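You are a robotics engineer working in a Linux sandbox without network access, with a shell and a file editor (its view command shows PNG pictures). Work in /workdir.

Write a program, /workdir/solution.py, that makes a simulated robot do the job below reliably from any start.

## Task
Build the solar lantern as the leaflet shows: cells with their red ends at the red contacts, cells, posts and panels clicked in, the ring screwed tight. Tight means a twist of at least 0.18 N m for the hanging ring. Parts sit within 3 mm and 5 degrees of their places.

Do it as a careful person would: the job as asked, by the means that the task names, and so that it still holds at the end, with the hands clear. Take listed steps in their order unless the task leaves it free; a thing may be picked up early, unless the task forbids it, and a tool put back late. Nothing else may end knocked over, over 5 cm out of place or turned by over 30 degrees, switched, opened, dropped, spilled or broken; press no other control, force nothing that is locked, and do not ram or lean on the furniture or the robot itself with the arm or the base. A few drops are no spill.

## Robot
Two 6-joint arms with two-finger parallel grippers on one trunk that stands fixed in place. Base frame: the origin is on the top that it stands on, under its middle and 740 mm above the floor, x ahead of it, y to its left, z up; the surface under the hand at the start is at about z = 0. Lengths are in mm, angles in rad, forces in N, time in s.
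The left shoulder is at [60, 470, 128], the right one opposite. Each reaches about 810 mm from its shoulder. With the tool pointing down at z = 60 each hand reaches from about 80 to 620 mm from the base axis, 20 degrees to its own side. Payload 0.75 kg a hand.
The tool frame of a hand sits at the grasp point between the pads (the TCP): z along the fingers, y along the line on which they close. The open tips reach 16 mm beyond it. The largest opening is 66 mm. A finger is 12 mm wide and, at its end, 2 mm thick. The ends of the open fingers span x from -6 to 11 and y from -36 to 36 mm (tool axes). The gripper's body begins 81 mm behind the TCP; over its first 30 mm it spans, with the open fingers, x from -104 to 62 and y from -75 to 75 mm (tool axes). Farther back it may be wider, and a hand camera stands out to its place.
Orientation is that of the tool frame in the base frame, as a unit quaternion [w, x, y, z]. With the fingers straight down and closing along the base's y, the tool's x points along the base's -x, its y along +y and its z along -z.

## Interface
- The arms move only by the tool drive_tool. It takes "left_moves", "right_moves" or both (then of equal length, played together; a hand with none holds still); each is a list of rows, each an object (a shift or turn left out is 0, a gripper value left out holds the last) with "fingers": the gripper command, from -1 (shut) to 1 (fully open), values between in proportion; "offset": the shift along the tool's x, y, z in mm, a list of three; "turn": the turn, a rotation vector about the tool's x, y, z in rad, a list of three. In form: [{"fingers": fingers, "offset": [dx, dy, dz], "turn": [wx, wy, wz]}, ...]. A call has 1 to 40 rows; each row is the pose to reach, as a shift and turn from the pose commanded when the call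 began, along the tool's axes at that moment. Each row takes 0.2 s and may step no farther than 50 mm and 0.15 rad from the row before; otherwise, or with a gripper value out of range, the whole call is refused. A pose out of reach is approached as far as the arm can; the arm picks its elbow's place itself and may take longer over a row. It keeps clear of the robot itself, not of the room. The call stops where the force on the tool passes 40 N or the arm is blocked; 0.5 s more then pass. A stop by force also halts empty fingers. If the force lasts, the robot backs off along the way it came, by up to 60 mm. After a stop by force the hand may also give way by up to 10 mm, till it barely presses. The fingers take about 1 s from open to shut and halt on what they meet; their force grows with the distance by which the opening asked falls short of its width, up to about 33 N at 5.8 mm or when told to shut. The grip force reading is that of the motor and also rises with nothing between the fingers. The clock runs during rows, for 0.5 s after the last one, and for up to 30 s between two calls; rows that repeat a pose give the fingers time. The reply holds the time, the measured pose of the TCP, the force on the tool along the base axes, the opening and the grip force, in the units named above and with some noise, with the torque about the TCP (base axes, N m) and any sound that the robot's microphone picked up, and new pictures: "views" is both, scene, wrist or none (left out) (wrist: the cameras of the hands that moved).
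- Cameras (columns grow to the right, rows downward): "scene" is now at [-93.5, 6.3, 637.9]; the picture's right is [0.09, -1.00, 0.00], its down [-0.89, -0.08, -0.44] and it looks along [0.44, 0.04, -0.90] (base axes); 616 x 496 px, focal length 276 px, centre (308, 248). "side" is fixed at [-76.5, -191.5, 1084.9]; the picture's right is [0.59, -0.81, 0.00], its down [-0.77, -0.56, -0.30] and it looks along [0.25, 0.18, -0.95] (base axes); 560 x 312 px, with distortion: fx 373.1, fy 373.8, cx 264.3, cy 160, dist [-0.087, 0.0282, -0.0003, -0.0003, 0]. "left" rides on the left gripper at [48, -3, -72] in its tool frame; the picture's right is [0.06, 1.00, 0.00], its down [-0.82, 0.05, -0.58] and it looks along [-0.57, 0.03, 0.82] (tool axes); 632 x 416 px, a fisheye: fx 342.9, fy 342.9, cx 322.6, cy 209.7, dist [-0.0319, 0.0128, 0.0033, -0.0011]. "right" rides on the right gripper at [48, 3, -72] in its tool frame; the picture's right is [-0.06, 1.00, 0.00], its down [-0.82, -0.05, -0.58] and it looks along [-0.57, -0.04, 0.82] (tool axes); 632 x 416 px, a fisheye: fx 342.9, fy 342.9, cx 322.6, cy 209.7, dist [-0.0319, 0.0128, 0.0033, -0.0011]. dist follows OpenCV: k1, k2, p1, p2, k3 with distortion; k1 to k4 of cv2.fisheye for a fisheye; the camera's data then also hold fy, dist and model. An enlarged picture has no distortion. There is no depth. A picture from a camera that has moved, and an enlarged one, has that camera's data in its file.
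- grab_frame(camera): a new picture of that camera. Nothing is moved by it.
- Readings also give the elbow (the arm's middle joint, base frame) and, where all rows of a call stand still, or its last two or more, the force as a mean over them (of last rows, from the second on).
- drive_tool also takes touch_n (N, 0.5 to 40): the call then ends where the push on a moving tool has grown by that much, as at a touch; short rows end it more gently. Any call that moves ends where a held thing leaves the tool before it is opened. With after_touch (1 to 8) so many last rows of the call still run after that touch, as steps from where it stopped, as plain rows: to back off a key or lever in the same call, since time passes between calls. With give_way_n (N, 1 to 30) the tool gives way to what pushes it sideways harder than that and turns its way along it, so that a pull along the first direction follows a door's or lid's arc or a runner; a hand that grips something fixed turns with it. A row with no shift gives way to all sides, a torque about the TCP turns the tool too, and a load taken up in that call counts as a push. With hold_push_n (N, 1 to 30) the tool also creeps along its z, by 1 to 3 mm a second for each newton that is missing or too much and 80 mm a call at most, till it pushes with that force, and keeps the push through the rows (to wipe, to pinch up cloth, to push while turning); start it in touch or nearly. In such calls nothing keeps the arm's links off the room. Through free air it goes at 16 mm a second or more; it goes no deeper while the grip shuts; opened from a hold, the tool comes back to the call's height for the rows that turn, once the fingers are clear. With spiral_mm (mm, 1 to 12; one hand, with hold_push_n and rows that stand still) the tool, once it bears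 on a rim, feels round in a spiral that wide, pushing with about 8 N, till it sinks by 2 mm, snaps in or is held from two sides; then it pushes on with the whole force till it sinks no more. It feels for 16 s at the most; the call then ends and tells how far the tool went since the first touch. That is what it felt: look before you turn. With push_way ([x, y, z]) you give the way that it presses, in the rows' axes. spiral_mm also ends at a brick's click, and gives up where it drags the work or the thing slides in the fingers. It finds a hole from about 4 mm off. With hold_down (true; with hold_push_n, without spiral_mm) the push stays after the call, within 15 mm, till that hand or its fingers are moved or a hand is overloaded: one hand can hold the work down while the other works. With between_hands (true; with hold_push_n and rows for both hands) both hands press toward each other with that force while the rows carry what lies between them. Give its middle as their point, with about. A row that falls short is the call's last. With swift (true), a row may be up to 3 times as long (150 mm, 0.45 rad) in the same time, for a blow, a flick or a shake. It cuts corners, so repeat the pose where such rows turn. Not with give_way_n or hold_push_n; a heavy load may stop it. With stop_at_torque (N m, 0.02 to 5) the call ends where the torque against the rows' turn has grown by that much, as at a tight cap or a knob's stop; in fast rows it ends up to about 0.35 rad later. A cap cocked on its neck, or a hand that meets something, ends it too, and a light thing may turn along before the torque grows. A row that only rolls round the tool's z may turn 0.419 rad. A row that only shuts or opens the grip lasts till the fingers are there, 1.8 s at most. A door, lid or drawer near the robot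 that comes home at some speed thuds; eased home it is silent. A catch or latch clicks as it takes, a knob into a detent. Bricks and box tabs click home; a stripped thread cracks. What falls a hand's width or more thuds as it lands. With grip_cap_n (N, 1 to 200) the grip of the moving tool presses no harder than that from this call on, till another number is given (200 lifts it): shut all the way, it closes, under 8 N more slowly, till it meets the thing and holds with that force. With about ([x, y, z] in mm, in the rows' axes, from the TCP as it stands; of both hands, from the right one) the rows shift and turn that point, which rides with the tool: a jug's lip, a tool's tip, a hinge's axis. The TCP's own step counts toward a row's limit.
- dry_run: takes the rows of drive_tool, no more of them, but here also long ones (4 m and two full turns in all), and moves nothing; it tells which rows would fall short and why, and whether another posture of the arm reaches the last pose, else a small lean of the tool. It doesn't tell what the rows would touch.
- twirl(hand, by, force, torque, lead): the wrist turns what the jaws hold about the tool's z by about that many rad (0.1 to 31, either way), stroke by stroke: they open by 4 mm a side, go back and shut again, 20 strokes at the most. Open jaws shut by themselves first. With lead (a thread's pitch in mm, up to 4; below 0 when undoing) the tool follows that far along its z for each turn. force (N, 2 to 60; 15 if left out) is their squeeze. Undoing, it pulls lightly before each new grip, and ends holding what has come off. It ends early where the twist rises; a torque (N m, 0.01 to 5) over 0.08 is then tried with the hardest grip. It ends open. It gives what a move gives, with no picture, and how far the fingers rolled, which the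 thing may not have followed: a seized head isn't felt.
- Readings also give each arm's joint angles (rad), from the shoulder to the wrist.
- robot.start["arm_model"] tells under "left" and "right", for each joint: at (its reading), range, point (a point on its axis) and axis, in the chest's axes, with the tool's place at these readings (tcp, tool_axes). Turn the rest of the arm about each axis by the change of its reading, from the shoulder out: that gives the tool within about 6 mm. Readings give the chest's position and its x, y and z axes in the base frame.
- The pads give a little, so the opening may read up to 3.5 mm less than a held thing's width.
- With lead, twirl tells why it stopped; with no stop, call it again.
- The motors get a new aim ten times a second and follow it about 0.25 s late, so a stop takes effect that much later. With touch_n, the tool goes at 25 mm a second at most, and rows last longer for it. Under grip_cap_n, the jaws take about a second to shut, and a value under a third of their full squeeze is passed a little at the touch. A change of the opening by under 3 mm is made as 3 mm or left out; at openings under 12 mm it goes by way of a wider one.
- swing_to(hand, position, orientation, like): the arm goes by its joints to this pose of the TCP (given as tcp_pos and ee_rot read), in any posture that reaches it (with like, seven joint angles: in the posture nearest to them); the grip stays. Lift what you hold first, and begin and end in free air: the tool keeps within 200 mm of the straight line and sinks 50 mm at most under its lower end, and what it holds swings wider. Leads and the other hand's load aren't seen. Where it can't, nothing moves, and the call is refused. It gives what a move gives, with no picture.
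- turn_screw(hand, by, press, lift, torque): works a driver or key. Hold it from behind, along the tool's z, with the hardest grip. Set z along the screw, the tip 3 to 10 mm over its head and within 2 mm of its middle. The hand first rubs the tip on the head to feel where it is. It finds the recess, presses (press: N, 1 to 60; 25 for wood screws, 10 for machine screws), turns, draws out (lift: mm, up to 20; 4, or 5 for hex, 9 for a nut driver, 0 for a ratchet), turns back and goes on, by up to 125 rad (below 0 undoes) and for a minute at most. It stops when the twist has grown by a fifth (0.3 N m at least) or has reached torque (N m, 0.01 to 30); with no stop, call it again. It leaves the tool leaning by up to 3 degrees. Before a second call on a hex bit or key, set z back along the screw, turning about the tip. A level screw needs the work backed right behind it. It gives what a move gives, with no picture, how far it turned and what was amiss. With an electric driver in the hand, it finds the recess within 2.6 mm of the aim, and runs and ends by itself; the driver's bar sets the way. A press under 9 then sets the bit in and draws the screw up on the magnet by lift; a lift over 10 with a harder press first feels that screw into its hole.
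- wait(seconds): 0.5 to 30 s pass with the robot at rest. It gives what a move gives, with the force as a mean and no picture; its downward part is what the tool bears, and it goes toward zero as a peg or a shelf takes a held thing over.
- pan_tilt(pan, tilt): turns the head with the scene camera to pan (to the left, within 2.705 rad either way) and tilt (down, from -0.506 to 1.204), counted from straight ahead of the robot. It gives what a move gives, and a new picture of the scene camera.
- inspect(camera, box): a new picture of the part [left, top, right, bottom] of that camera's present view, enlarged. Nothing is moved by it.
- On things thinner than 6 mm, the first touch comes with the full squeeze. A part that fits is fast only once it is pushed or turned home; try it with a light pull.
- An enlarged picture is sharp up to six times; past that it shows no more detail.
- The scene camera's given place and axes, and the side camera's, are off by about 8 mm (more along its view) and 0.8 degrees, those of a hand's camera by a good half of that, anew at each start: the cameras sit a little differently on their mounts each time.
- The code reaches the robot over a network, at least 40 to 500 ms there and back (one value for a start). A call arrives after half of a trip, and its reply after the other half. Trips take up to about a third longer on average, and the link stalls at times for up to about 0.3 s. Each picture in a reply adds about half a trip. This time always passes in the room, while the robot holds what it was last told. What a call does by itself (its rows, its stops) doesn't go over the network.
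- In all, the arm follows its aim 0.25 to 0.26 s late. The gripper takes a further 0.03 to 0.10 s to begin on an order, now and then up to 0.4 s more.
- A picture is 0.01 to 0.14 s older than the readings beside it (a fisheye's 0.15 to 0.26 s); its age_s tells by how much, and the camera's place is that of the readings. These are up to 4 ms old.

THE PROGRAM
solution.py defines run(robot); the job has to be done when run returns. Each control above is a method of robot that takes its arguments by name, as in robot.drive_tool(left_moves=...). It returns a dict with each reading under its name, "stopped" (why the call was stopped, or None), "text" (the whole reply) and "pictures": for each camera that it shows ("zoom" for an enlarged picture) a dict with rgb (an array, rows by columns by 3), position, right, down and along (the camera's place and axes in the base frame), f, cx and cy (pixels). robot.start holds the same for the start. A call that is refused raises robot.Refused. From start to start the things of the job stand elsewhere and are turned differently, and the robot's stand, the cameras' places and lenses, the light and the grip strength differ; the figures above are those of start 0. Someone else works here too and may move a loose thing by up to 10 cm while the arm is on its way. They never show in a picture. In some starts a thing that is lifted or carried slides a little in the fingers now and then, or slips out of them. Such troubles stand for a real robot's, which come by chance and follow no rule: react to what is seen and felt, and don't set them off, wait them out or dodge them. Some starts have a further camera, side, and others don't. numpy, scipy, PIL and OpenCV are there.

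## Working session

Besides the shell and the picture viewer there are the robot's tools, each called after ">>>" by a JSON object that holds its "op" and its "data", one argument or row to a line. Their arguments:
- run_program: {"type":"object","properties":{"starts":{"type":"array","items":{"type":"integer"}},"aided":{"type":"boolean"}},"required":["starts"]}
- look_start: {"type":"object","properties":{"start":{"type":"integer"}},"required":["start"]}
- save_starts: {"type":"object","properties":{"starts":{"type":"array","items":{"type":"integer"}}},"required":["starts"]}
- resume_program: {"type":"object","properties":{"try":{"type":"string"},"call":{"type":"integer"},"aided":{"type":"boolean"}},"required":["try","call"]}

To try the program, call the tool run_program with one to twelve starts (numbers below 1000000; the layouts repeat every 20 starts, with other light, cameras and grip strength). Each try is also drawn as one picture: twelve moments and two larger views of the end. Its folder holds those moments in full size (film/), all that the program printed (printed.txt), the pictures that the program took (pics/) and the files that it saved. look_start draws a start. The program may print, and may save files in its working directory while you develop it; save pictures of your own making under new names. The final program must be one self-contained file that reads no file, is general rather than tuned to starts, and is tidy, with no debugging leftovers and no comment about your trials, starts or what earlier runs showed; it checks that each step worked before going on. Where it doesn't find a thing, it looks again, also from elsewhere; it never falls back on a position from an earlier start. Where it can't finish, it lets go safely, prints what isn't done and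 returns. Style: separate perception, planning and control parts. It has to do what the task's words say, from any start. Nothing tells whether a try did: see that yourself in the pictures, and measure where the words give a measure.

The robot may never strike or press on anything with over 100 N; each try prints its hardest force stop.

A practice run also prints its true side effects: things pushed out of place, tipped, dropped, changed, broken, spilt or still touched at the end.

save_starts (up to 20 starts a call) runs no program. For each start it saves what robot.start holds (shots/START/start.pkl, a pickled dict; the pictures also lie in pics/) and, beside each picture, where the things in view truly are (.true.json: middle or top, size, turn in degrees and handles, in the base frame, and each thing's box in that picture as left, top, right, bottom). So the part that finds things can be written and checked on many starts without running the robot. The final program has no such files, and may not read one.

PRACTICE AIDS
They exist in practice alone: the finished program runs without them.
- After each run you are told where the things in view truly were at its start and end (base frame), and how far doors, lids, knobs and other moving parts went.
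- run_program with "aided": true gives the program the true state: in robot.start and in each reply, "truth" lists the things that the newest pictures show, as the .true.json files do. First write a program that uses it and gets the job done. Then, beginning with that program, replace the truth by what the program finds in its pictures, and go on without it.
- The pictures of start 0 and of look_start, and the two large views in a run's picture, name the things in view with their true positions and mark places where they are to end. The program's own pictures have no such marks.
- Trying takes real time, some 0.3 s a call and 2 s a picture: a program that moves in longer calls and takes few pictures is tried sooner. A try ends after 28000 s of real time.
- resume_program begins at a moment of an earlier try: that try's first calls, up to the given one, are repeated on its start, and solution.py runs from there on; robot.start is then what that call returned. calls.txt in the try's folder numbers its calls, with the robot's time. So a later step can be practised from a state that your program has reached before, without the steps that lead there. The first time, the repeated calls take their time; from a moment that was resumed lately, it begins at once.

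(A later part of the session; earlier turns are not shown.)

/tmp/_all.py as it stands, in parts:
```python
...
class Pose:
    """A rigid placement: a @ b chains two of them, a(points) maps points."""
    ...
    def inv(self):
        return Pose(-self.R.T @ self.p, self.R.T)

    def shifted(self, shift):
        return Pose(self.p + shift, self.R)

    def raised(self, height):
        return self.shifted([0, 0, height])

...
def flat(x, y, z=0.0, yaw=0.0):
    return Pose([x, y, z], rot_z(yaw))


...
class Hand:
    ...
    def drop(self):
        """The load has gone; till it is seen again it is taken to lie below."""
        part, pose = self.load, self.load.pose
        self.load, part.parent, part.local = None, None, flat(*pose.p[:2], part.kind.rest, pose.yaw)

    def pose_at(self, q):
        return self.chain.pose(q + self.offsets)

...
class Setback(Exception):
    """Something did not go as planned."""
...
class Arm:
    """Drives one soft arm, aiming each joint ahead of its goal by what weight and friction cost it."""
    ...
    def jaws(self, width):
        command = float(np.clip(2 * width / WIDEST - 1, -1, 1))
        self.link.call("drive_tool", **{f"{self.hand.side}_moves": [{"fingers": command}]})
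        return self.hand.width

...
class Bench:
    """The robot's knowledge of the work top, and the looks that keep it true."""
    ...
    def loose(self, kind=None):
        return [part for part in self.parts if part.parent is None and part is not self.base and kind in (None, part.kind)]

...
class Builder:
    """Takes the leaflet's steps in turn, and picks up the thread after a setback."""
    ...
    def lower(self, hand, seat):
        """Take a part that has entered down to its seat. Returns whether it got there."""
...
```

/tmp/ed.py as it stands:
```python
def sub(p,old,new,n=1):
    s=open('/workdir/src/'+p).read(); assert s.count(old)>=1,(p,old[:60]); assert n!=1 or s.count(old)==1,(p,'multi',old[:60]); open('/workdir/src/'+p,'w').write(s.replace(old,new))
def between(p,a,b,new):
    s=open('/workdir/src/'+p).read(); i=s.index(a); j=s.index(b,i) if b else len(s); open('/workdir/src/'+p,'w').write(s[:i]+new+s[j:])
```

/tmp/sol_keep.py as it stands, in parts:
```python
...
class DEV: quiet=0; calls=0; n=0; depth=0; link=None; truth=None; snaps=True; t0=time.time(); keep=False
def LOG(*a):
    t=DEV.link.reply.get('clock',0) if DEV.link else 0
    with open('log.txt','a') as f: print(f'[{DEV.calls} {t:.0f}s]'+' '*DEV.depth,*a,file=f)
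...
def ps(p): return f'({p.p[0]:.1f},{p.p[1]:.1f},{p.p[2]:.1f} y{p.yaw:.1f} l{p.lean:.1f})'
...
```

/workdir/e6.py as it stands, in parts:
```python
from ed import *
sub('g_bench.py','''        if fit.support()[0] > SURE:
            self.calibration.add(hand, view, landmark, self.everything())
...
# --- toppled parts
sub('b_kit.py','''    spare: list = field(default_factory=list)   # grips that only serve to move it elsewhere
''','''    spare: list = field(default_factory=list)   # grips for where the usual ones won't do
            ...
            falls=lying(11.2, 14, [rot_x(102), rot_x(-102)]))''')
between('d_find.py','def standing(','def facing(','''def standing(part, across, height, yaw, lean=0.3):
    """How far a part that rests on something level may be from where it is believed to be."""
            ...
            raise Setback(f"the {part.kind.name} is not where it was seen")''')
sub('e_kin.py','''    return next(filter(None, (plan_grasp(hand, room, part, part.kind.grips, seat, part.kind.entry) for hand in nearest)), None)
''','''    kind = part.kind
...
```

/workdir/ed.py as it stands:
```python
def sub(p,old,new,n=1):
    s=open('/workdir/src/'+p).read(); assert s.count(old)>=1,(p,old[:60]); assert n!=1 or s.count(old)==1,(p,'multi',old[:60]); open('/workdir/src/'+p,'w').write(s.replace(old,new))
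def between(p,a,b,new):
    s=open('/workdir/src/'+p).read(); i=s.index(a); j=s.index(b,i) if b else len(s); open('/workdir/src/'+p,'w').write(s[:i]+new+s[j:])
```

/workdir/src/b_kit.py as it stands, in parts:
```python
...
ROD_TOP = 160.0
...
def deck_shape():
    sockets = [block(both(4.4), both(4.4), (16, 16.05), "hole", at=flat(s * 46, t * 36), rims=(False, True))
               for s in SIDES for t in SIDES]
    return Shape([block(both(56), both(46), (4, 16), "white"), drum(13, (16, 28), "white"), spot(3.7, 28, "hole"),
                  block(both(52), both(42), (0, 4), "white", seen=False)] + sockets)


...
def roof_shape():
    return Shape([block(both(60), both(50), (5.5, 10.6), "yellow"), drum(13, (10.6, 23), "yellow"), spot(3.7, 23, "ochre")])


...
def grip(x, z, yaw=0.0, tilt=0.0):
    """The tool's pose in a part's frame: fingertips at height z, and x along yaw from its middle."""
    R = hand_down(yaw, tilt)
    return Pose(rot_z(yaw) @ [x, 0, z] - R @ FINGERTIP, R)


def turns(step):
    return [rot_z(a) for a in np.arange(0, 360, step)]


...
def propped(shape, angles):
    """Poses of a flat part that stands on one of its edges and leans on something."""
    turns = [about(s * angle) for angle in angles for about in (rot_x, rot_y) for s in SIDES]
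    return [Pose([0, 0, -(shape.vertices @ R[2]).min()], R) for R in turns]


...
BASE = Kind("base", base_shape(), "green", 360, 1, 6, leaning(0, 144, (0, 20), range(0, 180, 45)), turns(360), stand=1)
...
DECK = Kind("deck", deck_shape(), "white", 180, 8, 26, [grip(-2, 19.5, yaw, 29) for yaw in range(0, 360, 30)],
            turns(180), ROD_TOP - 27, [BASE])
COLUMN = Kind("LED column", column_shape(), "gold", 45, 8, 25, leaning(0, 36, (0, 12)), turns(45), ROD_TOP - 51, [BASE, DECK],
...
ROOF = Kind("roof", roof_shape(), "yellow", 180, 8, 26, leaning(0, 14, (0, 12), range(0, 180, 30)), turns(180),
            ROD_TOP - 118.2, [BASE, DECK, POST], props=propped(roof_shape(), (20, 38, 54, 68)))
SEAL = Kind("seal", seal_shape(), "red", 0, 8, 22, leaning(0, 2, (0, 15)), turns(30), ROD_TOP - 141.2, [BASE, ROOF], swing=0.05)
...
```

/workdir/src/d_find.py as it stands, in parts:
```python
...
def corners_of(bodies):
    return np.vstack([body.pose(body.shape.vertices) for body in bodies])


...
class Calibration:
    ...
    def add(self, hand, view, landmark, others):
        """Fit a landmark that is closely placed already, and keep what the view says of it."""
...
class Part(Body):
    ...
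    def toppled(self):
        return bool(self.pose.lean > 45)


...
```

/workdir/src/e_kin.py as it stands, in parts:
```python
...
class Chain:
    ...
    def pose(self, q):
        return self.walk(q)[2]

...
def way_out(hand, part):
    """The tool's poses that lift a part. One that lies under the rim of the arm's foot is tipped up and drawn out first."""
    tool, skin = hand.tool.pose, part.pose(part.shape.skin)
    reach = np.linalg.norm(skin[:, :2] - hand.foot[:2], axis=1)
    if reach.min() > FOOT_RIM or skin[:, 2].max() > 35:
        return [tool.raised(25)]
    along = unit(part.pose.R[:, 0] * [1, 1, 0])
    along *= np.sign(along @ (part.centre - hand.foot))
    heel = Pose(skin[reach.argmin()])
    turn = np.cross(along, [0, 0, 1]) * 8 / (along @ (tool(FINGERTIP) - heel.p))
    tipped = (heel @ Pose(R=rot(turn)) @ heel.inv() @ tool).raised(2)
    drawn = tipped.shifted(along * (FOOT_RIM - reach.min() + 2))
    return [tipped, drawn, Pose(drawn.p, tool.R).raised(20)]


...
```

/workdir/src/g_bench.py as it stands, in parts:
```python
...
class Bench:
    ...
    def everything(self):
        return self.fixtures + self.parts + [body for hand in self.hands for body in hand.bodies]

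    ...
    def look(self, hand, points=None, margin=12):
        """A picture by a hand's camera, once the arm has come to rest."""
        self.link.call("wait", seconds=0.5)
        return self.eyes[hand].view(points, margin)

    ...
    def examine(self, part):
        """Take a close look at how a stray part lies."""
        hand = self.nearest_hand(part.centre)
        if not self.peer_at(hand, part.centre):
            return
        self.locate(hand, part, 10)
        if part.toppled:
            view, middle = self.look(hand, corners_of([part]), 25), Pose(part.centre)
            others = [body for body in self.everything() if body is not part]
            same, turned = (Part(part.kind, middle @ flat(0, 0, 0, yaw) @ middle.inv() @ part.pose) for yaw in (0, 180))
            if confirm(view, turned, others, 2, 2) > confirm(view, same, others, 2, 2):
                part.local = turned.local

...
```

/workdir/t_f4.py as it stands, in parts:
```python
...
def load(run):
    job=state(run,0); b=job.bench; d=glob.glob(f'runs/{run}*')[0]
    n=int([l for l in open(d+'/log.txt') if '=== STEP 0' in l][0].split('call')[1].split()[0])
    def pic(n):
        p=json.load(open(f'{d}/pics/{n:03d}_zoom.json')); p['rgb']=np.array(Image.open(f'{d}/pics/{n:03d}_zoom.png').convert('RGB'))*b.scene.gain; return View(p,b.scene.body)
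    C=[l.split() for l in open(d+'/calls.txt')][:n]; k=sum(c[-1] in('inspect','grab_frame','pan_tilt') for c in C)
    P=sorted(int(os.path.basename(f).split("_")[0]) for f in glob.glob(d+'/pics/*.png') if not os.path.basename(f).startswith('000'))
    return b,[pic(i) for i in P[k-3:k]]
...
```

```bash
cd /workdir && cat > /tmp/p.py <<'EOF'
from ed import *
sub('b_kit.py', "props=propped(roof_shape(), (20, 38, 54, 68)))", "props=propped(roof_shape(), (28, 55)))")
sub('b_kit.py', "            turns(180), ROD_TOP - 27, [BASE])", "            turns(180), ROD_TOP - 27, [BASE], props=propped(deck_shape(), [25]))")
sub('e_kin.py', '''    """The tool's poses that lift a part. One that lies under the rim of the arm's foot is tipped up and drawn out first."""
    tool, skin = hand.tool.pose, part.pose(part.shape.skin)
''', '''    """The tool's poses that lift a part.

    One that leans on something is drawn away from it; one that lies under the rim of the arm's foot is tipped up and drawn out."""
    tool, skin = hand.tool.pose, part.pose(part.shape.skin)
    if part.leaning:
        return [tool.shifted(20 * part.pose.R[:, 2]).raised(5)]
''')
sub('d_find.py', '''        return bool(self.pose.lean > 45)
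''', '''        return bool(self.pose.lean > 45 and self.kind.falls)

    @property
    def leaning(self):
        return bool(self.pose.lean > 12 and self.kind.props)
''')
sub('g_bench.py', '''        if part.toppled:
            view, middle = self.look(hand, corners_of([part]), 25), Pose(part.centre)
            others = [body for body in self.everything() if body is not part]
            same, turned = (Part(part.kind, middle @ flat(0, 0, 0, yaw) @ middle.inv() @ part.pose) for yaw in (0, 180))
''', '''        if part.toppled or part.leaning:
            # From afar, it is hard to tell one end from the other, or the length from the breadth.
            view, middle = self.look(hand, corners_of([part]), 25), Pose(part.centre)
            others = [body for body in self.everything() if body is not part]
            rival = part.pose @ flat(0, 0, 0, 90) if part.leaning else middle @ flat(0, 0, 0, 180) @ middle.inv() @ part.pose
            same, turned = Part(part.kind, part.pose), Part(part.kind, rival)
''')
EOF
PYTHONPATH=. python3 /tmp/p.py; grep -n "toppled" src/*.py; cat src/f_arm.py | sed -n 1,235p
```

```text
src/b_kit.py:170:    """Poses of a toppled part, whose axis has its middle at some height over the work top."""
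src/b_kit.py:196:    falls: list = field(default_factory=list)   # its poses when it has toppled
src/b_kit.py:198:    sideways: list = field(default_factory=list)    # grips from above for when it has toppled
src/d_find.py:123:    def toppled(self):
src/d_find.py:282:    Parts that have gone astray may have toppled, or lie askew."""
src/e_kin.py:380:    grips = kind.spare if part.toppled and kind in (COLUMN, POST) else kind.grips
src/e_kin.py:418:    """A grasp that lays a toppled part down anew, so that it can be righted."""
src/e_kin.py:419:    for grasp in relayings(hands, room, part, part.kind.sideways if part.toppled else [], part.kind.falls, spots[::3]):
src/g_bench.py:58:        return [body for body in self.fixtures + self.parts + self.snags + self.trays * part.toppled if part not in body.chain()]
src/g_bench.py:333:        if part.toppled or part.leaning:


# ---------------------------------------------------------------- control

STIFFNESS = np.array([43.0, 265.0, 227.0, 78.0, 37.0, 17.0])    # N m per rad
DRAG = np.array([4.5, 0.3, 0.3, 2.0, 1.3, 3.7]) / 1000          # rad of lag from friction without load
DROOP = np.array([0, 0, 0, 0, -0.002, 0])                       # rad by which a freed joint rests off its aim
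SHOULDER = np.eye(6)[1]
NOTCH = 0.0008                                                  # half a step of a motor, in rad


class Setback(Exception):
    """Something did not go as planned."""


MISHAPS = (Setback, ValueError, np.linalg.LinAlgError, cv2.error)     # a fit or a plan may also come out degenerate


class Link:
    """Calls the robot, and keeps the hands' models abreast of its readings."""

    def __init__(self, robot):
        self.robot = robot
        self.hands = [Hand(side, robot.start) for side in ("left", "right")]
        self.snaps = self.pops = 0      # how often a click fit has been heard to take, and to let go
        self.reply = robot.start

    @property
    def clicks(self):
        return self.snaps - self.pops

    def call(self, name, **arguments):
        try:
            reply = getattr(self.robot, name)(**arguments)
        except self.robot.Refused as refusal:
            raise Setback(f"{name} was refused: {refusal}") from refusal
        sounds = " ".join(line for line in reply["text"].splitlines() if line.startswith("heard"))
        self.snaps, self.pops = self.snaps + sounds.count("snap"), self.pops + sounds.count("pop")
        if "left_tcp_pos" in reply:
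            self.reply = reply
            for hand in self.hands:
                angles = np.array(reply[f"{hand.side}_joint angles"])[JOINTS]
                hand.update(hand.chain.sharpened(angles, reply[f"{hand.side}_tcp_pos"]), reply[f"{hand.side}_grip_width"])
        return reply


class Arm:
    """Drives one soft arm, aiming each joint ahead of its goal by what weight and friction cost it."""

    def __init__(self, link, hand):
        self.link, self.hand, self.chain = link, hand, hand.chain
        self.way = np.ones(6)
        self.bias, self.droop = np.zeros((2, 6)), DROOP
        self.aim = hand.q - self.chain.weight(hand.q) / STIFFNESS
        self.in_step = False

    def lag(self, q, way):
        sag = self.chain.weight(q) / STIFFNESS
        return sag - way * (DRAG + 0.56 * np.abs(sag)) + np.where(way > 0, *self.bias)

    def neutral(self, step=0.0):
        """The aim that bears just the arm's weight, where it is or a step further on."""
        q = self.hand.q + step
        return q - self.chain.weight(q) / STIFFNESS - self.droop

    def learn(self, miss, gain):
        """Correct the lag, for the way each joint went last, by how far it has come to rest beyond its goal."""
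        self.bias = np.clip(self.bias + gain * np.clip(miss, -0.008, 0.008) * [self.way > 0, self.way < 0], -0.02, 0.02)

    def driven(self, step, joints, push=0.0):
        """The aim for a step or a push, in which only these joints are driven through their friction."""
        moving = np.isin(range(6), joints) & (np.abs(step + push) > NOTCH / 2)
        self.way = np.where(moving, np.sign(step + push), self.way)
        q = self.hand.q + step
        return np.where(moving, q - self.lag(q, self.way), self.neutral(step)) + push

    def synchronise(self):
        """After a stop the commanded pose is uncertain; in free air, command it outright."""
        if not self.in_step:
            aim = self.neutral()
            pose = self.chain.pose(aim)
            *xyz, w = Rotation.from_matrix(pose.R).as_quat().tolist()
            like = np.insert(aim, 2, 0.0).tolist()
            with contextlib.suppress(Setback):
                self.link.call("swing_to", hand=self.hand.side, position=pose.p.tolist(), orientation=[w, *xyz], like=like)
                self.aim, self.in_step = aim, True

    def send(self, aims):
        """Play a list of joint aims, one a row."""
        while aims:
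            origin, rows = self.chain.pose(self.aim), []
            for aim in aims[:40]:
                twist = origin.twist_to(self.chain.pose(aim))
                if np.linalg.norm(twist[3:]) > 2.9:
                    break
                rows.append({"offset": twist[:3].tolist(), "turn": twist[3:].tolist()})
            reply = self.link.call("drive_tool", **{f"{self.hand.side}_moves": rows})
            self.aim, aims = aims[len(rows) - 1], aims[len(rows):]
            stopped, load = reply["stopped"] or ("at the end of its reach" * ("out of reach" in reply["text"])), self.hand.load
            if stopped:
                self.aim, self.in_step = self.hand.q, False
            if load and ("left the tool" in stopped or self.hand.width < max(load.kind.width - 5.5, 0.5)):
                self.hand.drop()
                raise Setback(f"the {load.kind.name} slipped out of the fingers")
            if stopped:
                raise Setback(f"the arm was {stopped}")

    def spaced(self, aims, pace):
        """Fill in aims so that no step is longer than pace."""
        filled = [self.aim]
        for aim in aims:
            count = int(stride(self.chain.pose(filled[-1]), self.chain.pose(aim)) / pace) + 1
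            filled += list(np.linspace(filled[-1], aim, count + 1)[1:])
        return filled[1:]

    def follow(self, path, pace, free=True):
        """Go along a list of postures, easing in and out. In free air the misses teach the lag."""
        poses = [self.chain.pose(q) for q in path]
        lengths = np.cumsum([0] + [stride(a, b) + 1e-6 for a, b in zip(poses, poses[1:])])
        marks, step = [0.0], 0.0
        while marks[-1] < lengths[-1]:
            step = min(pace, 2 * step + 4, 0.45 * (lengths[-1] - marks[-1]) + 0.8)
            marks.append(marks[-1] + step)
        postures = np.array([np.interp(marks[1:], lengths, angles) for angles in np.transpose(path)]).T
        sent, driven, aims = self.hand.q, np.zeros(6, bool), [self.neutral()]
        for q in postures:
            moving = (np.abs(q - sent) > NOTCH) | (driven & ((q - sent) * self.way > 0))
            self.way = np.where(moving, np.sign(q - sent), self.way)
            sent, driven = np.where(moving, q, sent), driven | moving
            aims.append(np.where(moving, q - self.lag(q, self.way), aims[-1]))
        self.send(self.spaced(aims[1:], 29.0) + aims[-1:])
        if free:
            self.learn((self.hand.q - sent) * driven, 0.35)

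    def slide(self, goal, pace=10.0, free=True, via=()):
        """Move the tool straight to a pose, by way of others if those are named."""
        self.synchronise()
        path = [self.hand.q]
        for pose in [*via, goal]:
            leg = straight(self.hand, path[-1], pose)
            if leg is None or self.hand.leeway(leg[-1]) < -0.05:
                raise Setback("a pose is out of reach")
            path += leg[1:]
        self.follow(path, pace, free)

    def drag(self, way):
        """Move the tool some way along what it touches, bearing lightly on it."""
        start = self.hand.tool.pose.raised(-2.5)
        self.slide(start.shifted(way), 6.0, free=False, via=[start])
        self.relax()

    def travel(self, room, goal):
        self.synchronise()
        route = plan_route(self.hand, room, goal) or plan_escape(self.hand, room, goal)
        if route is None:
            raise Setback("there is no free route")
        self.go(route)

    def go(self, route):
        self.synchronise()
        self.follow(route, 20.0 if self.hand.load else 26.0)

    def attempt(self, route):
        """Try a route with an empty hand. Returns whether it got to the end."""
        with contextlib.suppress(Setback):
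            self.go(route)
            return True
        return False

    def settle(self, goal, point, tolerance=1.3):
        """Bring the tool to a pose, judged at a point that is given in its frame."""
        for _ in range(3):
            if np.linalg.norm(self.hand.tool.pose(point) - goal(point)) < tolerance and gap(self.hand.tool.pose, goal)[1] < 0.7:
                break
            self.slide(goal)

    def motion(self, point):
        """How a point, given in the tool's frame, shifts and turns with each joint."""
        return self.chain.jacobian(self.hand.q + self.hand.offsets, self.hand.tool.pose(point))

    def hover(self, goal, point, height):
        """Go to where a dip by the shoulder takes the tool to a pose, and a point that rides with it so far down."""
        q = self.hand.joints_for(goal, self.hand.q)
        if q is None:
            raise Setback("a pose is out of reach")
        self.settle(self.hand.pose_at(q + SHOULDER * height / self.motion(point)[2, 1]), point)

    def dip(self, goal, point, height):
        """Lower a point by the shoulder, to some height over its goal, and steer it there with the wrist.

        While the shoulder moves, the wrist's joints are shaken free of their friction and settle close to their aims."""
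        pose, J, step = self.hand.tool.pose, self.motion(point), np.zeros(6)
        miss = np.r_[goal(point) - pose(point), rotvec(goal.R @ pose.R.T)[2]]
        step[[1, 3, 4, 5]] = np.linalg.solve(J[[0, 1, 2, 5]][:, [1, 3, 4, 5]], miss)
        step += SHOULDER * height / J[2, 1]
        wanted, aim = self.hand.q + step, self.driven(step, [1, 5])
        self.send(self.spaced([aim], 8.0) + [aim])
        if height > 0:
            self.droop = self.droop + [0, 0, 0, 0.5, 0.5, 0] * np.clip(self.hand.q - wanted, -0.008, 0.008)

    def stir(self, point, radius):
        """Circle a point with the wrist, while the push on it stays as it is."""
        steps = np.linalg.solve(self.motion(point)[:2, 3:5], circle(radius, 0, 6)[:, :2].T).T
        self.send([self.aim + np.r_[0, 0, 0, step, 0] for step in steps for _ in range(2)] + [self.aim] * 2)

    def press(self, force, point, sideways=(0, 0)):
        """Push down at a point, given in the tool's frame, and keep pushing. Only the shoulder goes along.

        Returns the force as it reads."""
        aim = self.driven(np.zeros(6), [1], np.r_[sideways, -force] @ self.motion(point)[:3] / 1000 / STIFFNESS)
        self.send(self.spaced([aim], 3.0) + [aim] * 2)
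        return np.linalg.norm(self.link.reply[f"{self.hand.side}_force"])

    def relax(self):
        """Take the force off the tool without moving it."""
        self.send(self.spaced([self.neutral()], 6.0))

    def roll_left(self):
        """How much farther the tool can turn about its own axis."""
        return self.chain.limits[5, 1] - 0.2 - self.chain.handedness * self.hand.q[5]

    def roll(self, angle, pause=0):
        """Turn the tool about its own axis. Returns the twist on it, read after a pause of so many rows."""
        aim = self.aim + np.eye(6)[5] * angle * self.chain.handedness
        self.send(self.spaced([aim], 50.0) + [aim] * pause)
        return -self.hand.tool.pose.R[:, 2] @ self.link.reply[f"{self.hand.side}_torque"]

    def jaws(self, width):
        command = float(np.clip(2 * width / WIDEST - 1, -1, 1))
        self.link.call("drive_tool", **{f"{self.hand.side}_moves": [{"fingers": command}]})
        return self.hand.width

    def squeeze(self, force):
        """Keep the jaws shut, from now on with no more than this force."""
        self.link.call("drive_tool", **{f"{self.hand.side}_moves": [{"fingers": -1.0}] * 3}, grip_cap_n=force)
```

```bash
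cd /workdir && cat > /tmp/p.py <<'EOF'
from ed import *
sub('d_find.py', "self.pose.lean > 45 and self.kind.falls)", "self.pose.lean > 45)")
EOF
PYTHONPATH=. python3 /tmp/p.py; cat > x_near.py <<'EOF'
import random,os
DROPS=(13,); NEAR=(62,92); DEV.armed=False; DEV.dropped=set(); DEV.lost=None; DEV.job=None
_insert=Builder.insert
def insert(job,hand,seat):
    DEV.armed=job.done in DROPS and job.done not in DEV.dropped and not job.setbacks; DEV.step=job.done; DEV.job=job
    try: return _insert(job,hand,seat)
    finally: DEV.armed=False
Builder.insert=insert
_follow=Arm.follow
def follow(arm,path,pace,free=True):
    hand=arm.hand
    if DEV.armed and hand.load:
        d=random.Random(os.urandom(4)).uniform(*NEAR); c=DEV.job.bench.base.pose.p[:2]
        D=[np.linalg.norm((hand.pose_at(q)@hand.grip.inv())(hand.load.shape.centre)[:2]-c) for q in path]
        if D[0]>d>min(D):
            i=next(i for i,x in enumerate(D) if x<d); s=(D[i-1]-d)/(D[i-1]-D[i])
            DEV.armed=False; DEV.dropped.add(DEV.step)
            _follow(arm,path[:i]+[path[i-1]+s*(path[i]-path[i-1])],pace,free)
            kind=hand.load.kind; LOG('DROP',kind.name,round(d),ps(hand.load.pose)); DEV.lost=kind
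            arm.jaws(hand.width+8); arm.jaws(0); hand.drop()
            raise Setback(f"the {kind.name} slipped out of the fingers")
    return _follow(arm,path,pace,free)
Arm.follow=follow
_survey=Bench.survey
def survey(b,*a):
    _survey(b,*a)
    if DEV.lost:
        b.scene.view(); T=DEV.truth or []; T=T['things'] if isinstance(T,dict) else T
        LOG('LANDED',[(x['centre'],x['yaw'],x['tilt'],x['foot_top_z']) for x in T if DEV.lost.name.split()[-1].lower() in x['name'].lower()],'seen',[ps(p.pose) for p in b.loose(DEV.lost)]); DEV.lost=None
Bench.survey=survey
EOF
cat build.py; for s in 139 141 145 148 150; do grep -h "=== STEP \(9\|13\) " runs/057_start$s/log.txt; done; grep -l "pane slipped" runs/0[3-5]*/printed.txt runs/0[3-5]*/log.txt 2>/dev/null
```

```text
import glob,sys,base64,zlib,re,pickletools
src=''.join(open(f).read() for f in sorted(glob.glob('/workdir/src/[a-y]_*.py')))
for extra in sys.argv[1:]:
    if '=' in extra: src+='\n'+extra+'\n'
    elif ':' in extra:
        run,step=extra.split(':'); d=glob.glob(f'/workdir/runs/{run}*')[0]
        src+='\nSTATE='+repr(base64.b85encode(zlib.compress(open(f'{d}/state{step}.pkl','rb').read())))+'\n'
        print(d,[l for l in open(d+'/log.txt') if f'=== STEP {step} ' in l or 'end call' in l])
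    else: src+='\n\n'+open('/workdir/'+extra).read()
open('/workdir/solution.py','w').write(src)
compile(src,'solution.py','exec'); print(len(src.splitlines()),'lines')
[521 977s] === STEP 9 call 521 real 1210 setbacks 0
[685 1244s] === STEP 13 call 685 real 1415 setbacks 0
[511 866s] === STEP 9 call 511 real 1099 setbacks 0
[681 1125s] === STEP 13 call 681 real 1312 setbacks 0
[467 772s] === STEP 9 call 467 real 1030 setbacks 0
[629 1012s] === STEP 13 call 629 real 1223 setbacks 0
[497 936s] === STEP 9 call 497 real 1141 setbacks 0
[659 1212s] === STEP 13 call 659 real 1354 setbacks 0
[482 816s] === STEP 9 call 482 real 1145 setbacks 0
[647 1053s] === STEP 13 call 647 real 1341 setbacks 0
runs/043_start70/printed.txt
runs/044_start73/printed.txt
runs/045_start85/printed.txt
runs/045_start86/printed.txt
runs/045_start92/printed.txt
runs/045_start93/printed.txt
runs/045_start95/printed.txt
runs/045_start96/printed.txt
runs/049_start101/printed.txt
runs/043_start70/log.txt
runs/044_start73/log.txt
runs/045_start85/log.txt
runs/045_start86/log.txt
runs/045_start92/log.txt
runs/045_start93/log.txt
runs/045_start95/log.txt
runs/045_start96/log.txt
runs/049_start101/log.txt
```

```bash
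cd /workdir && python3 build.py z_dev.py x_job.py x_near.py STOP=14 057_start145:13
```

```text
/workdir/runs/057_start145 ['[629 1012s] === STEP 13 call 629 real 1223 setbacks 0\n', '[1021 1665s] end call 1021 real 1932\n']
2943 lines
```

>>> {"op": "resume_program", "data": {
  "try": "057_start145",
  "call": 629,
  "aided": true
}}

```text
start 145: the program ran to its end; ended at 1390 s after 178 calls; force stops 0; side effects: none; picture: runs/060_start145/film.png
truly, at the start (base frame, mm): lantern base middle [196.0, 21.0, 80.0], turned -101.0 degrees; lantern deck middle [105.0, -210.0, 22.0], turned -90.0 degrees; led column middle [255.0, -330.0, 36.0], turned -90.0 degrees; mirror cone middle [195.0, -330.0, 15.0], turned -90.0 degrees; wide frosted pane middle [220.0, 337.0, 50.0], turned -91.0 degrees; narrow frosted pane middle [218.0, 227.0, 50.0], turned -91.0 degrees; wide frosted pane middle [280.0, 336.0, 50.0], turned -91.0 degrees; narrow frosted pane middle [278.0, 226.0, 50.0], turned -91.0 degrees; lantern roof middle [230.0, -210.0, 20.0], turned -90.0 degrees; red seal middle [130.0, -330.0, 12.0], turned -90.0 degrees; lantern cell middle [58.0, 341.0, 20.0], turned -91.0 degrees; lantern cell middle [56.0, 231.0, 20.0], turned -91.0 degrees; corner post middle [139.0, 359.0, 55.0], turned -91.0 degrees; corner post middle [138.0, 309.0, 55.0], turned -91.0 degrees; corner post middle [137.0, 259.0, 55.0], turned -91.0 degrees; corner post middle [136.0, 209.0, 55.0], turned -91.0 degrees
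truly, at the end (base frame, mm): lantern base middle [196.0, 22.0, 80.0], turned -101.0 degrees; lantern deck middle [198.0, 22.0, 38.0], turned -101.0 degrees; led column middle [198.0, 22.0, 80.0], turned 79.0 degrees; mirror cone middle [197.0, 22.0, 115.0], turned 142.0 degrees; wide frosted pane middle [162.0, 28.0, 82.0], turned -100.0 degrees; narrow frosted pane middle [206.0, 67.0, 82.0], turned -11.0 degrees; wide frosted pane middle [233.0, 16.0, 82.0], turned -100.0 degrees; narrow frosted pane middle [189.0, -23.0, 82.0], turned -11.0 degrees; lantern roof middle [204.0, -151.0, 20.0], turned 77.0 degrees; red seal middle [130.0, -330.0, 12.0], turned -90.0 degrees; lantern cell middle [177.0, 26.0, 16.0], turned -101.0 degrees; lantern cell middle [218.0, 18.0, 15.0], turned -101.0 degrees; corner post middle [171.0, 74.0, 78.0], turned -101.0 degrees; corner post middle [241.0, 61.0, 78.0], turned -101.0 degrees; corner post middle [154.0, -17.0, 78.0], turned -11.0 degrees; corner post middle [225.0, -30.0, 78.0], turned -10.0 degrees
Step 14: the roof slipped out of the fingers.
Step 14: the grip missed the roof.
Step 14: the grip missed the roof.
Step 14: the grip missed the roof.
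Step 14: the grip missed the roof.
Step 14: there is no way to take the roof to its seat.
Step 14: the grip missed the roof.
Step 14: the grip missed the roof.
Step 14: there is no way to take the roof to its seat.
Step 14: the grip missed the roof.
done 13 unheard 0
```

```bash
cd /workdir; grep -v "^\[[0-9]*[^]]*\] A " runs/060_start145/log.txt | cut -c1-200 | sed -n 1,75p
```

```text
[629 1012s] === STEP 13 call 629 real 520 setbacks 0
[629 1012s] > install roof (0.0,0.0,118.2 y0.0 l0.0)
[629 1012s]  > fetch roof (0.0,0.0,118.2 y0.0 l0.0)
[629 1012s]   > take roof Grasp
[629 1012s]    > grasp roof Grasp
[630 1017s]     < travel Room (340.0,423.0,240.0 y170.5 l180.0)  miss [-0.92 -1.06 -0.71][-0.02 -0.08  0.21] F[ 7.1 -2.3  2.2] w27.8
[631 1022s]     < travel Room (230.2,-222.9,83.1 y-90.7 l168.0)  miss [0.63 0.03 0.79][ 0.14 -0.19 -0.08] F[ 0.8 -1.4  3.3] w66.0
[632 1022s]     > locate right roof
[635 1024s]      track roof [1, 2] 0.90/512 0.88/380 | 0.90/512 0.88/382 | 0.90/510 0.88/380 | 0.89/507 0.88/383  => -0.3 -0.1 0.5 |-0.1 -0.2 -0.1
[635 1024s]     < locate 0.59 
[637 1028s]     < slide (230.2,-217.3,59.2 y-90.8 l168.2)  miss [0.68 0.89 0.7 ][ 0.13 -0.4   0.24] F[ 1.2 -0.1  4.6] w38.0
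[638 1030s]     < slide (230.3,-213.2,39.6 y-90.8 l168.2)  miss [ 0.32 -0.12  0.4 ][ 0.25 -0.15 -0.19] F[1.4 0.4 2.9] w38.0
[640 1033s]    < slide (229.7,-214.1,64.1 y-90.8 l168.2)  miss [-1.13 -0.91 -1.69][-0.2   0.27 -0.01] F[ 0.9 -0.7 -6.1] w24.1
[640 1033s]    > check_grip right
[643 1034s]     track roof [3, 4] 0.78/132 0.83/319 | 0.75/135 0.55/205 | 0.78/128 0.83/319 | 0.77/127 0.83/319  => -0.8 0.2 -0.9 |0.1 -0.4 -0.2
[643 1034s]  < fetch right 
[643 1034s]  > insert right (0.0,0.0,118.2 y0.0 l0.0)
[644 1041s]    DROP roof 71 (227.6,-47.0,169.3 y-98.2 l0.6)
[646 1043s]    ! travel the roof slipped out of the fingers
[646 1043s]   ! insert the roof slipped out of the fingers
[646 1043s]  ! install the roof slipped out of the fingers
[646 1043s] === STEP 13r1 call 646
[646 1043s] > recover
[646 1043s]  > withdraw left
[646 1043s]  > withdraw right
[647 1048s]  < travel Room (340.0,-423.0,240.0 y-170.5 l180.0)  miss [-0.28 -0.3   1.23][-0.19 -0.21  0.14] F[7.6 2.9 4. ] w0.0
[647 1048s]  > find_lantern
[648 1048s]   track deck [5] 0.79/857 | 0.79/846 | 0.79/853  => -0.6 -0.5 0.1 |0.1 -0.0 0.5
[648 1048s]  > survey roof (0.0,0.0,118.2 y0.0 l0.0)
[651 1048s]   confirm roof 0.03
[651 1048s]   confirm solar panel 0.91
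[651 1048s]   confirm solar panel 0.88
[651 1048s]   confirm seal 0.82
[651 1048s]   confirm ring 0.82
[652 1048s]   confirm roof 0.00
[652 1048s]   confirm roof 0.00
[652 1048s]   confirm roof 0.00
[652 1048s]   confirm roof 0.00
[652 1048s]   confirm roof 0.00
[652 1048s]   confirm roof 0.00
[652 1048s]   confirm roof 0.00
[652 1048s]   confirm roof 0.00
[652 1048s]   confirm roof 0.00
[652 1048s]   confirm roof 0.00
[652 1048s]   confirm roof 0.01
[652 1048s]   confirm roof 0.00
[652 1048s]   confirm roof 0.00
[652 1048s]   confirm roof 0.00
[652 1048s]   confirm roof 0.00
[652 1048s]   confirm roof 0.00
[652 1048s]   confirm roof 0.00
[652 1048s]   confirm roof 0.00
[653 1048s]   found 1 of 1 [6, 7, 8, 9] roof(208.7,-154.3,8.1 y76.2 l1.7)
[654 1048s]  LANDED [([204.0, -151.0, 20.0], 77.0, 180, [8.0, 31.0])] seen ['(208.7,-154.3,8.1 y76.2 l1.7)']
[654 1048s] === STEP 13 call 654 real 582 setbacks 1
[654 1048s] > install roof (0.0,0.0,118.2 y0.0 l0.0)
[654 1048s]  > fetch roof (0.0,0.0,118.2 y0.0 l0.0)
[654 1048s]   > examine roof
[656 1083s]    > locate right roof 10
[659 1084s]     track roof [10, 11] 0.84/374 0.90/417 | 0.85/381 0.90/418 | 0.84/377 0.90/418 | 0.62/274 0.90/414  => 0.8 3.9 6.6 |1.4 -0.3 0.0
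[659 1084s]    < locate 7.74 
[659 1084s]   > take roof Grasp
[659 1084s]    > grasp roof Grasp
[660 1089s]     < travel Room (201.9,-163.0,89.7 y-103.7 l167.8)  miss [0.03 0.13 0.88][ 0.13  0.1  -0.32] F[0.6 1.1 3.5] w65.7
[661 1090s]     > locate right roof
[664 1091s]      track roof [12, 13] 0.77/438 0.90/360 | 0.78/447 0.71/283 | 0.76/438 0.90/360 | 0.77/439 0.90/360  => -0.2 0.2 1.2 |-0.2 -0.2 -0.0
[664 1091s]     < locate 1.23 
[666 1095s]     < slide (203.8,-157.7,66.5 y-103.8 l168.0)  miss [-0.14 -0.69 -1.38][-0.31  0.07  0.17] F[-0.3 -0.4  2.9] w37.7
[667 1097s]     < slide (204.8,-153.7,46.9 y-103.8 l168.0)  miss [0.49 0.66 0.36][ 0.21 -0.15 -0.01] F[ 1.6 -0.3  2.6] w37.7
[668 1098s]     ! grasp the grip missed the roof
[668 1098s]    ! take the grip missed the roof
[668 1098s]   ! fetch the grip missed the roof
[668 1098s]  ! install the grip missed the roof
[668 1098s] === STEP 13r2 call 668
[668 1098s] > recover
```

View /workdir/runs/060_start145/film.png

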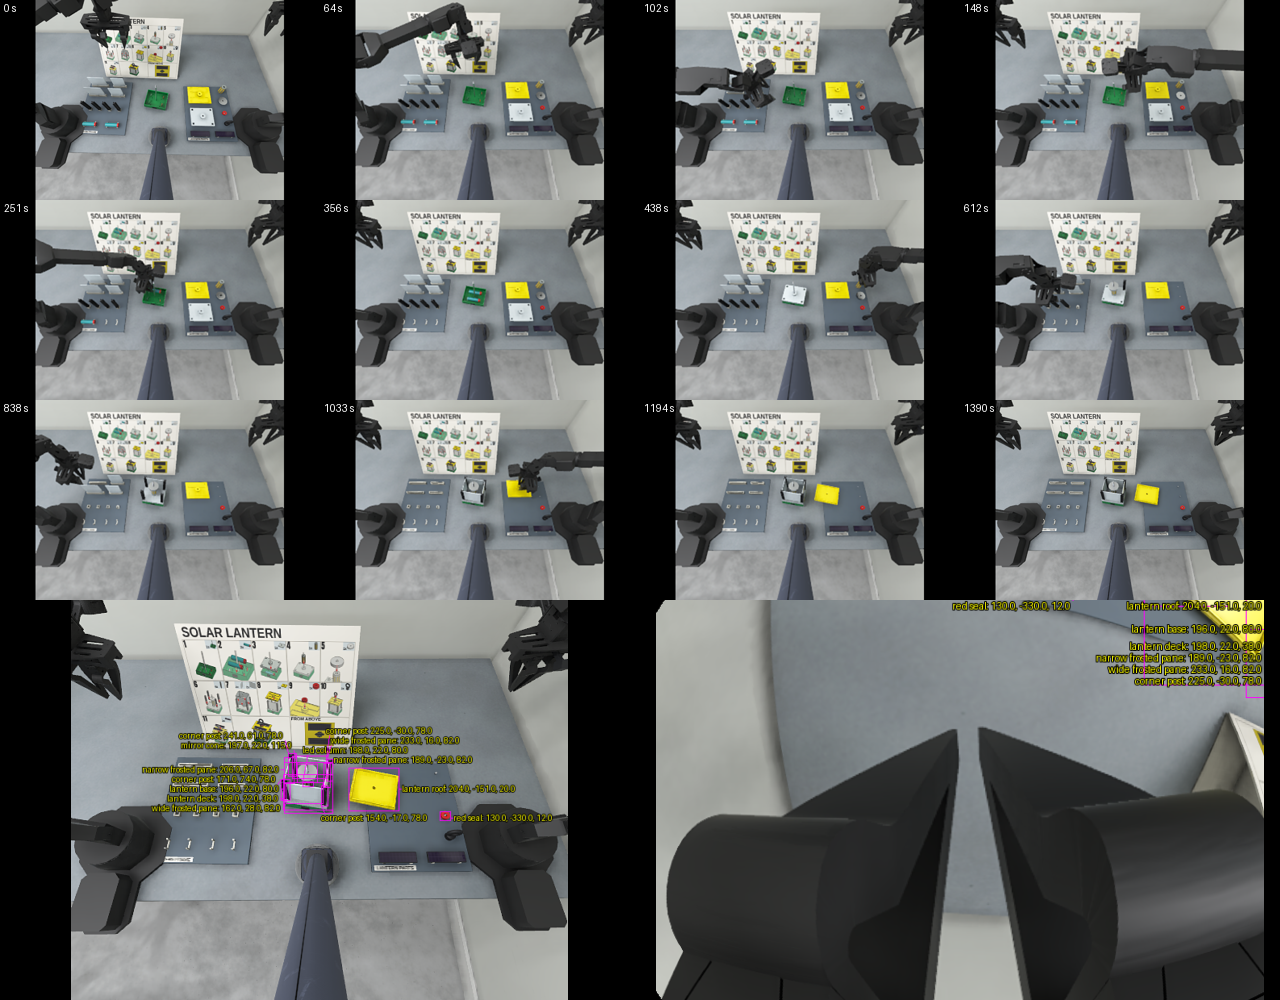

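```bash
cd /workdir && python3 build.py z_dev.py x_job.py x_near.py STOP=14 "NEAR=(96,100)" PATIENCE=2 057_start145:13
```

```text
/workdir/runs/057_start145 ['[629 1012s] === STEP 13 call 629 real 1223 setbacks 0\n', '[1021 1665s] end call 1021 real 1932\n']
2947 lines
```

>>> {"op": "resume_program", "data": {
  "try": "057_start145",
  "call": 629,
  "aided": true
}}

```text
start 145: the program ran to its end; ended at 1087 s after 32 calls; force stops 0; side effects: none; picture: runs/061_start145/film.png
truly, at the start (base frame, mm): lantern base middle [196.0, 21.0, 80.0], turned -101.0 degrees; lantern deck middle [105.0, -210.0, 22.0], turned -90.0 degrees; led column middle [255.0, -330.0, 36.0], turned -90.0 degrees; mirror cone middle [195.0, -330.0, 15.0], turned -90.0 degrees; wide frosted pane middle [220.0, 337.0, 50.0], turned -91.0 degrees; narrow frosted pane middle [218.0, 227.0, 50.0], turned -91.0 degrees; wide frosted pane middle [280.0, 336.0, 50.0], turned -91.0 degrees; narrow frosted pane middle [278.0, 226.0, 50.0], turned -91.0 degrees; lantern roof middle [230.0, -210.0, 20.0], turned -90.0 degrees; red seal middle [130.0, -330.0, 12.0], turned -90.0 degrees; lantern cell middle [58.0, 341.0, 20.0], turned -91.0 degrees; lantern cell middle [56.0, 231.0, 20.0], turned -91.0 degrees; corner post middle [139.0, 359.0, 55.0], turned -91.0 degrees; corner post middle [138.0, 309.0, 55.0], turned -91.0 degrees; corner post middle [137.0, 259.0, 55.0], turned -91.0 degrees; corner post middle [136.0, 209.0, 55.0], turned -91.0 degrees
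truly, at the end (base frame, mm): lantern base middle [196.0, 22.0, 80.0], turned -101.0 degrees; lantern deck middle [197.0, 21.0, 38.0], turned -101.0 degrees; led column middle [197.0, 22.0, 80.0], turned 79.0 degrees; mirror cone middle [197.0, 21.0, 115.0], turned 141.0 degrees; wide frosted pane middle [162.0, 28.0, 82.0], turned -101.0 degrees; narrow frosted pane middle [206.0, 66.0, 82.0], turned -11.0 degrees; wide frosted pane middle [233.0, 15.0, 82.0], turned -101.0 degrees; narrow frosted pane middle [188.0, -24.0, 82.0], turned -11.0 degrees; lantern roof middle [168.0, -196.0, 20.0], turned 55.0 degrees; red seal middle [130.0, -330.0, 12.0], turned -90.0 degrees; corner post middle [171.0, 73.0, 78.0], turned -101.0 degrees; corner post middle [241.0, 60.0, 78.0], turned -101.0 degrees; corner post middle [153.0, -17.0, 78.0], turned -12.0 degrees; corner post middle [224.0, -31.0, 78.0], turned -11.0 degrees; hanging ring middle [75.0, -330.0, 34.0], turned -90.0 degrees; solar panel middle [22.0, -192.0, 19.0], turned -90.0 degrees
Step 14: the roof slipped out of the fingers.
Step 14: the roof is not where it was seen.
done 13 unheard 0
```

```bash
cd /workdir; grep -h "DROP\|LANDED" runs/061_*/log.txt | cut -c1-200
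```

```text
[644 1040s]    DROP roof 100 (234.1,-75.0,166.1 y-96.4 l1.0)
[654 1048s]  LANDED [([168.0, -196.0, 20.0], 55.0, 180, [8.0, 31.0])] seen ['(162.1,-193.8,39.8 y58.0 l60.6)']
```

```bash
cd /workdir && for d in runs/0[2-5]*; do if [ -f $d/printed.txt ] && ! grep -q "DROP" $d/solution.py 2>/dev/null && ! grep -q "^STATE=" $d/solution.py; then n=$((n+1)); s=$(grep -h "slipped" $d/printed.txt | sed 's/ slipped out of the fingers.//; s/Step //' | tr '\n' ';'); [ -n "$s" ] && echo "$(basename $d) $s $(tail -1 $d/printed.txt | cut -c1-40)"; fi; done; echo $n; for r in 043_start70 044_start73 049_start101; do grep -h -B6 -m1 "pane slipped" runs/$r/log.txt | cut -c1-190; done
```

```text
059_start152 2: the cell;14: the roof; Not done: roof, seal, ring, solar panel,
22
[533 934s]     < slide (277.5,341.3,113.1 y90.2 l172.0)  miss [-0.45 -0.12 -0.5 ][0.24 0.36 0.05] F[1.1 0.3 4.2] w14.8
[534 936s]     < slide (277.1,338.5,93.3 y90.2 l172.0)  miss [-0.07 -0.16  0.67][ 0.04  0.09 -0.11] F[0.6 0.3 3.6] w14.8
[536 939s]    < slide (277.1,338.3,118.2 y89.9 l171.9)  miss [ 0.66 -0.1  -0.77][ 0.28  0.26 -0.18] F[-0.5 -0.7 -4.9] w1.8
[536 939s]  < fetch left 
[536 939s]  > insert left (0.0,-36.0,39.0 y0.0 l0.0)
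[537 945s]    CALL drive_tool stopped in row 18 (left hand): the held thing left the tool; the commanded pose is now the measured one ['heard: thud, thud', 'stopped in row 18 (left hand): th
[537 945s]    ! travel the wide pane slipped out of the fingers
[844 1228s] > recover
[844 1228s]  > square_up left
[844 1228s]   > resting_place left
[844 1228s]   < resting_place (90.0,-80.0,0.0 y73.4 l0.0) 
[845 1232s]   < travel Room (89.8,-80.6,114.2 y73.4 l172.3)  miss [-0.03 -1.19  1.27][-0.02  0.   -0.08] F[ 0.3 13.  -2.2] w1.8 load(136.1,-82.1,30.3 y179.8 l0.1)
[846 1234s]   < slide (89.8,-80.6,87.2 y73.4 l172.3) 5.00  miss [-0.37 -1.22 -0.23][-0.06 -0.04 -0.17] F[-0.6 -4.4  3.6] w1.8 load(136.2,-82.3,1.8 y179.7 l0.2)
[849 1238s]    ! slide the wide pane slipped out of the fingers
[546 909s]   < resting_place (90.0,-80.0,0.0 y103.9 l0.0) 
[547 916s]   < travel Room (88.2,-72.9,115.5 y103.9 l177.0)  miss [-2.6   0.94 -2.62][0.17 0.03 0.05] F[-0.4  1.6  1.7] w1.8 load(76.2,-138.9,26.6 y-179.0 l0.1)
[548 918s]   < slide (88.2,-72.9,88.5 y103.9 l177.0) 5.00  miss [-2.56  0.84 11.94][-0.44  0.12 -0.37] F[-1.4 -1.1 16.8] w1.8 load(77.2,-139.3,14.3 y-179.5 l0.7)
[550 922s]   < slide (88.2,-72.9,85.5 y103.9 l177.0)  miss [ 0.87  1.08 -3.25][ 0.33 -0.2  -0.2 ] F[ 1.1 -1.6  0.9] w7.6 load(76.8,-135.2,-4.0 y-179.3 l0.3)
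[551 924s]   < slide (88.2,-72.9,85.5 y103.9 l177.0)  miss [0.88 0.17 2.28][-0.06 -0.21  0.09] F[ 0.6 -0.1 -4.8] w7.6 load(78.2,-135.4,1.6 y-179.0 l0.4)
[552 925s]   < slide (88.2,-72.9,85.5 y103.9 l177.0)  miss [-0.31  0.15 -1.92][ 0.28  0.14 -0.1 ] F[0.3 4.7 1.3] w7.6 load(77.4,-137.0,-2.7 y-179.2 l0.1)
[554 928s]    ! slide the wide pane slipped out of the fingers
```

```bash
cd /workdir && n=0; for d in runs/0[2-5]*; do if [ -f $d/log.txt ] && ! grep -q " DROP \|FORCED\|SLID" $d/log.txt && grep -q "=== STEP 0 call" $d/log.txt; then n=$((n+1)); s=$(grep -h "slipped" $d/printed.txt | sed 's/ slipped out of the fingers.//; s/Step //' | tr '\n' ';'); [ -n "$s" ] && echo "$(basename $d) $s $(tail -1 $d/printed.txt | cut -c1-40)"; fi; done; echo $n; python3 - <<'EOF'
import glob,cv2,numpy as np,re
ims=[]
for d in sorted(glob.glob('/workdir/runs/0[2-5]*')):
    try: t=open(d+'/printed.txt').read()
    except: continue
    if 'pane slipped' in t:
        f=sorted(glob.glob(d+'/film/*.png'))[-1]; im=cv2.imread(f)[130:380,90:500].copy(); cv2.putText(im,d[-12:],(4,20),0,0.7,(0,0,255),2); ims.append(im)
while len(ims)%3: ims.append(ims[0]*0)
cv2.imwrite('/workdir/v/a.png',np.vstack([np.hstack(ims[i:i+3]) for i in range(0,len(ims),3)]))
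EOF
```

```text
026_start17 2: the cell; done 1 unheard 0
037_start35 14: the roof;14: the roof; done 13 unheard 0
038_start47 4: the LED column; done 18 unheard 0
039_start43 16: the ring; done 18 unheard 0
039_start49 17: the solar panel; done 16 unheard 0
043_start67 2: the cell; done 18 unheard 0
043_start70 11: the wide pane; done 10 unheard 0
049_start101 10: the wide pane; done 10 unheard 0
049_start108 17: the solar panel; done 18 unheard 0
054_start111 2: the cell; done 18 unheard 0
054_start114 18: the solar panel; done 18 unheard 0
057_start139 1: the cell; done 18 unheard 0
057_start143 4: the LED column; done 18 unheard 0
057_start147 2: the cell; done 18 unheard 0
88
```

View /workdir/v/a.png

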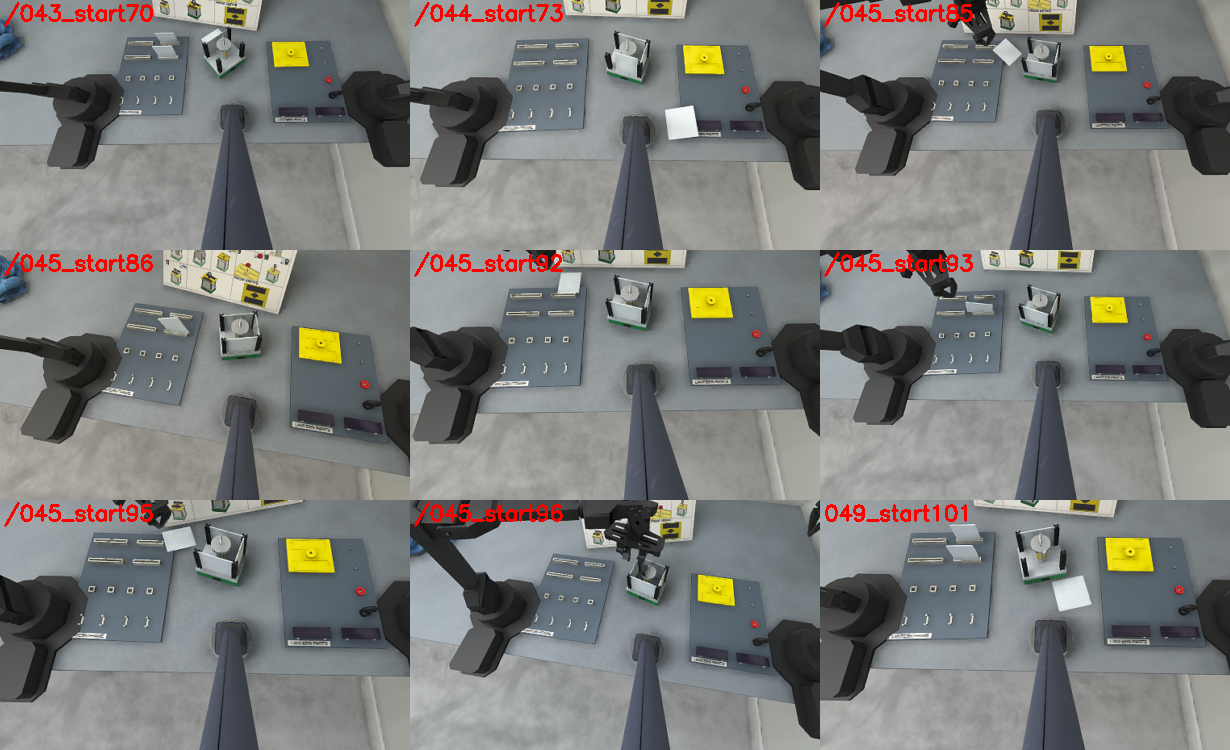

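```bash
cd /workdir && ls runs/060_start145/pics | grep png | sort -n | sed -n 1,24p | tr '\n' ' '; python3 - <<'EOF'
import glob,cv2,numpy as np,os
F=sorted(glob.glob('/workdir/runs/060_start145/pics/*.png'),key=lambda f:int(os.path.basename(f).split('_')[0]))
import json
ims=[cv2.imread(f) for f in F if not os.path.basename(f).startswith('000')]
sel=ims[11:15]
sel=[cv2.resize(i,(632,int(632*i.shape[0]/i.shape[1]))) for i in sel]; H=max(i.shape[0] for i in sel); sel=[np.pad(i,((0,H-i.shape[0]),(0,0),(0,0))) for i in sel]
cv2.imwrite('/workdir/v/a.png',np.vstack([np.hstack(sel[:2]),np.hstack(sel[2:])]))
EOF
```

```text
684_zoom.png 685_zoom.png 693_right.png 694_zoom.png 699_zoom.png 700_zoom.png 701_zoom.png 702_zoom.png 703_zoom.png 704_zoom.png 705_scene.png 709_zoom.png 710_zoom.png 714_zoom.png 715_zoom.png 723_zoom.png 724_zoom.png 725_zoom.png 726_zoom.png 730_zoom.png 731_zoom.png 740_zoom.png 741_zoom.png 742_zoom.png 
```

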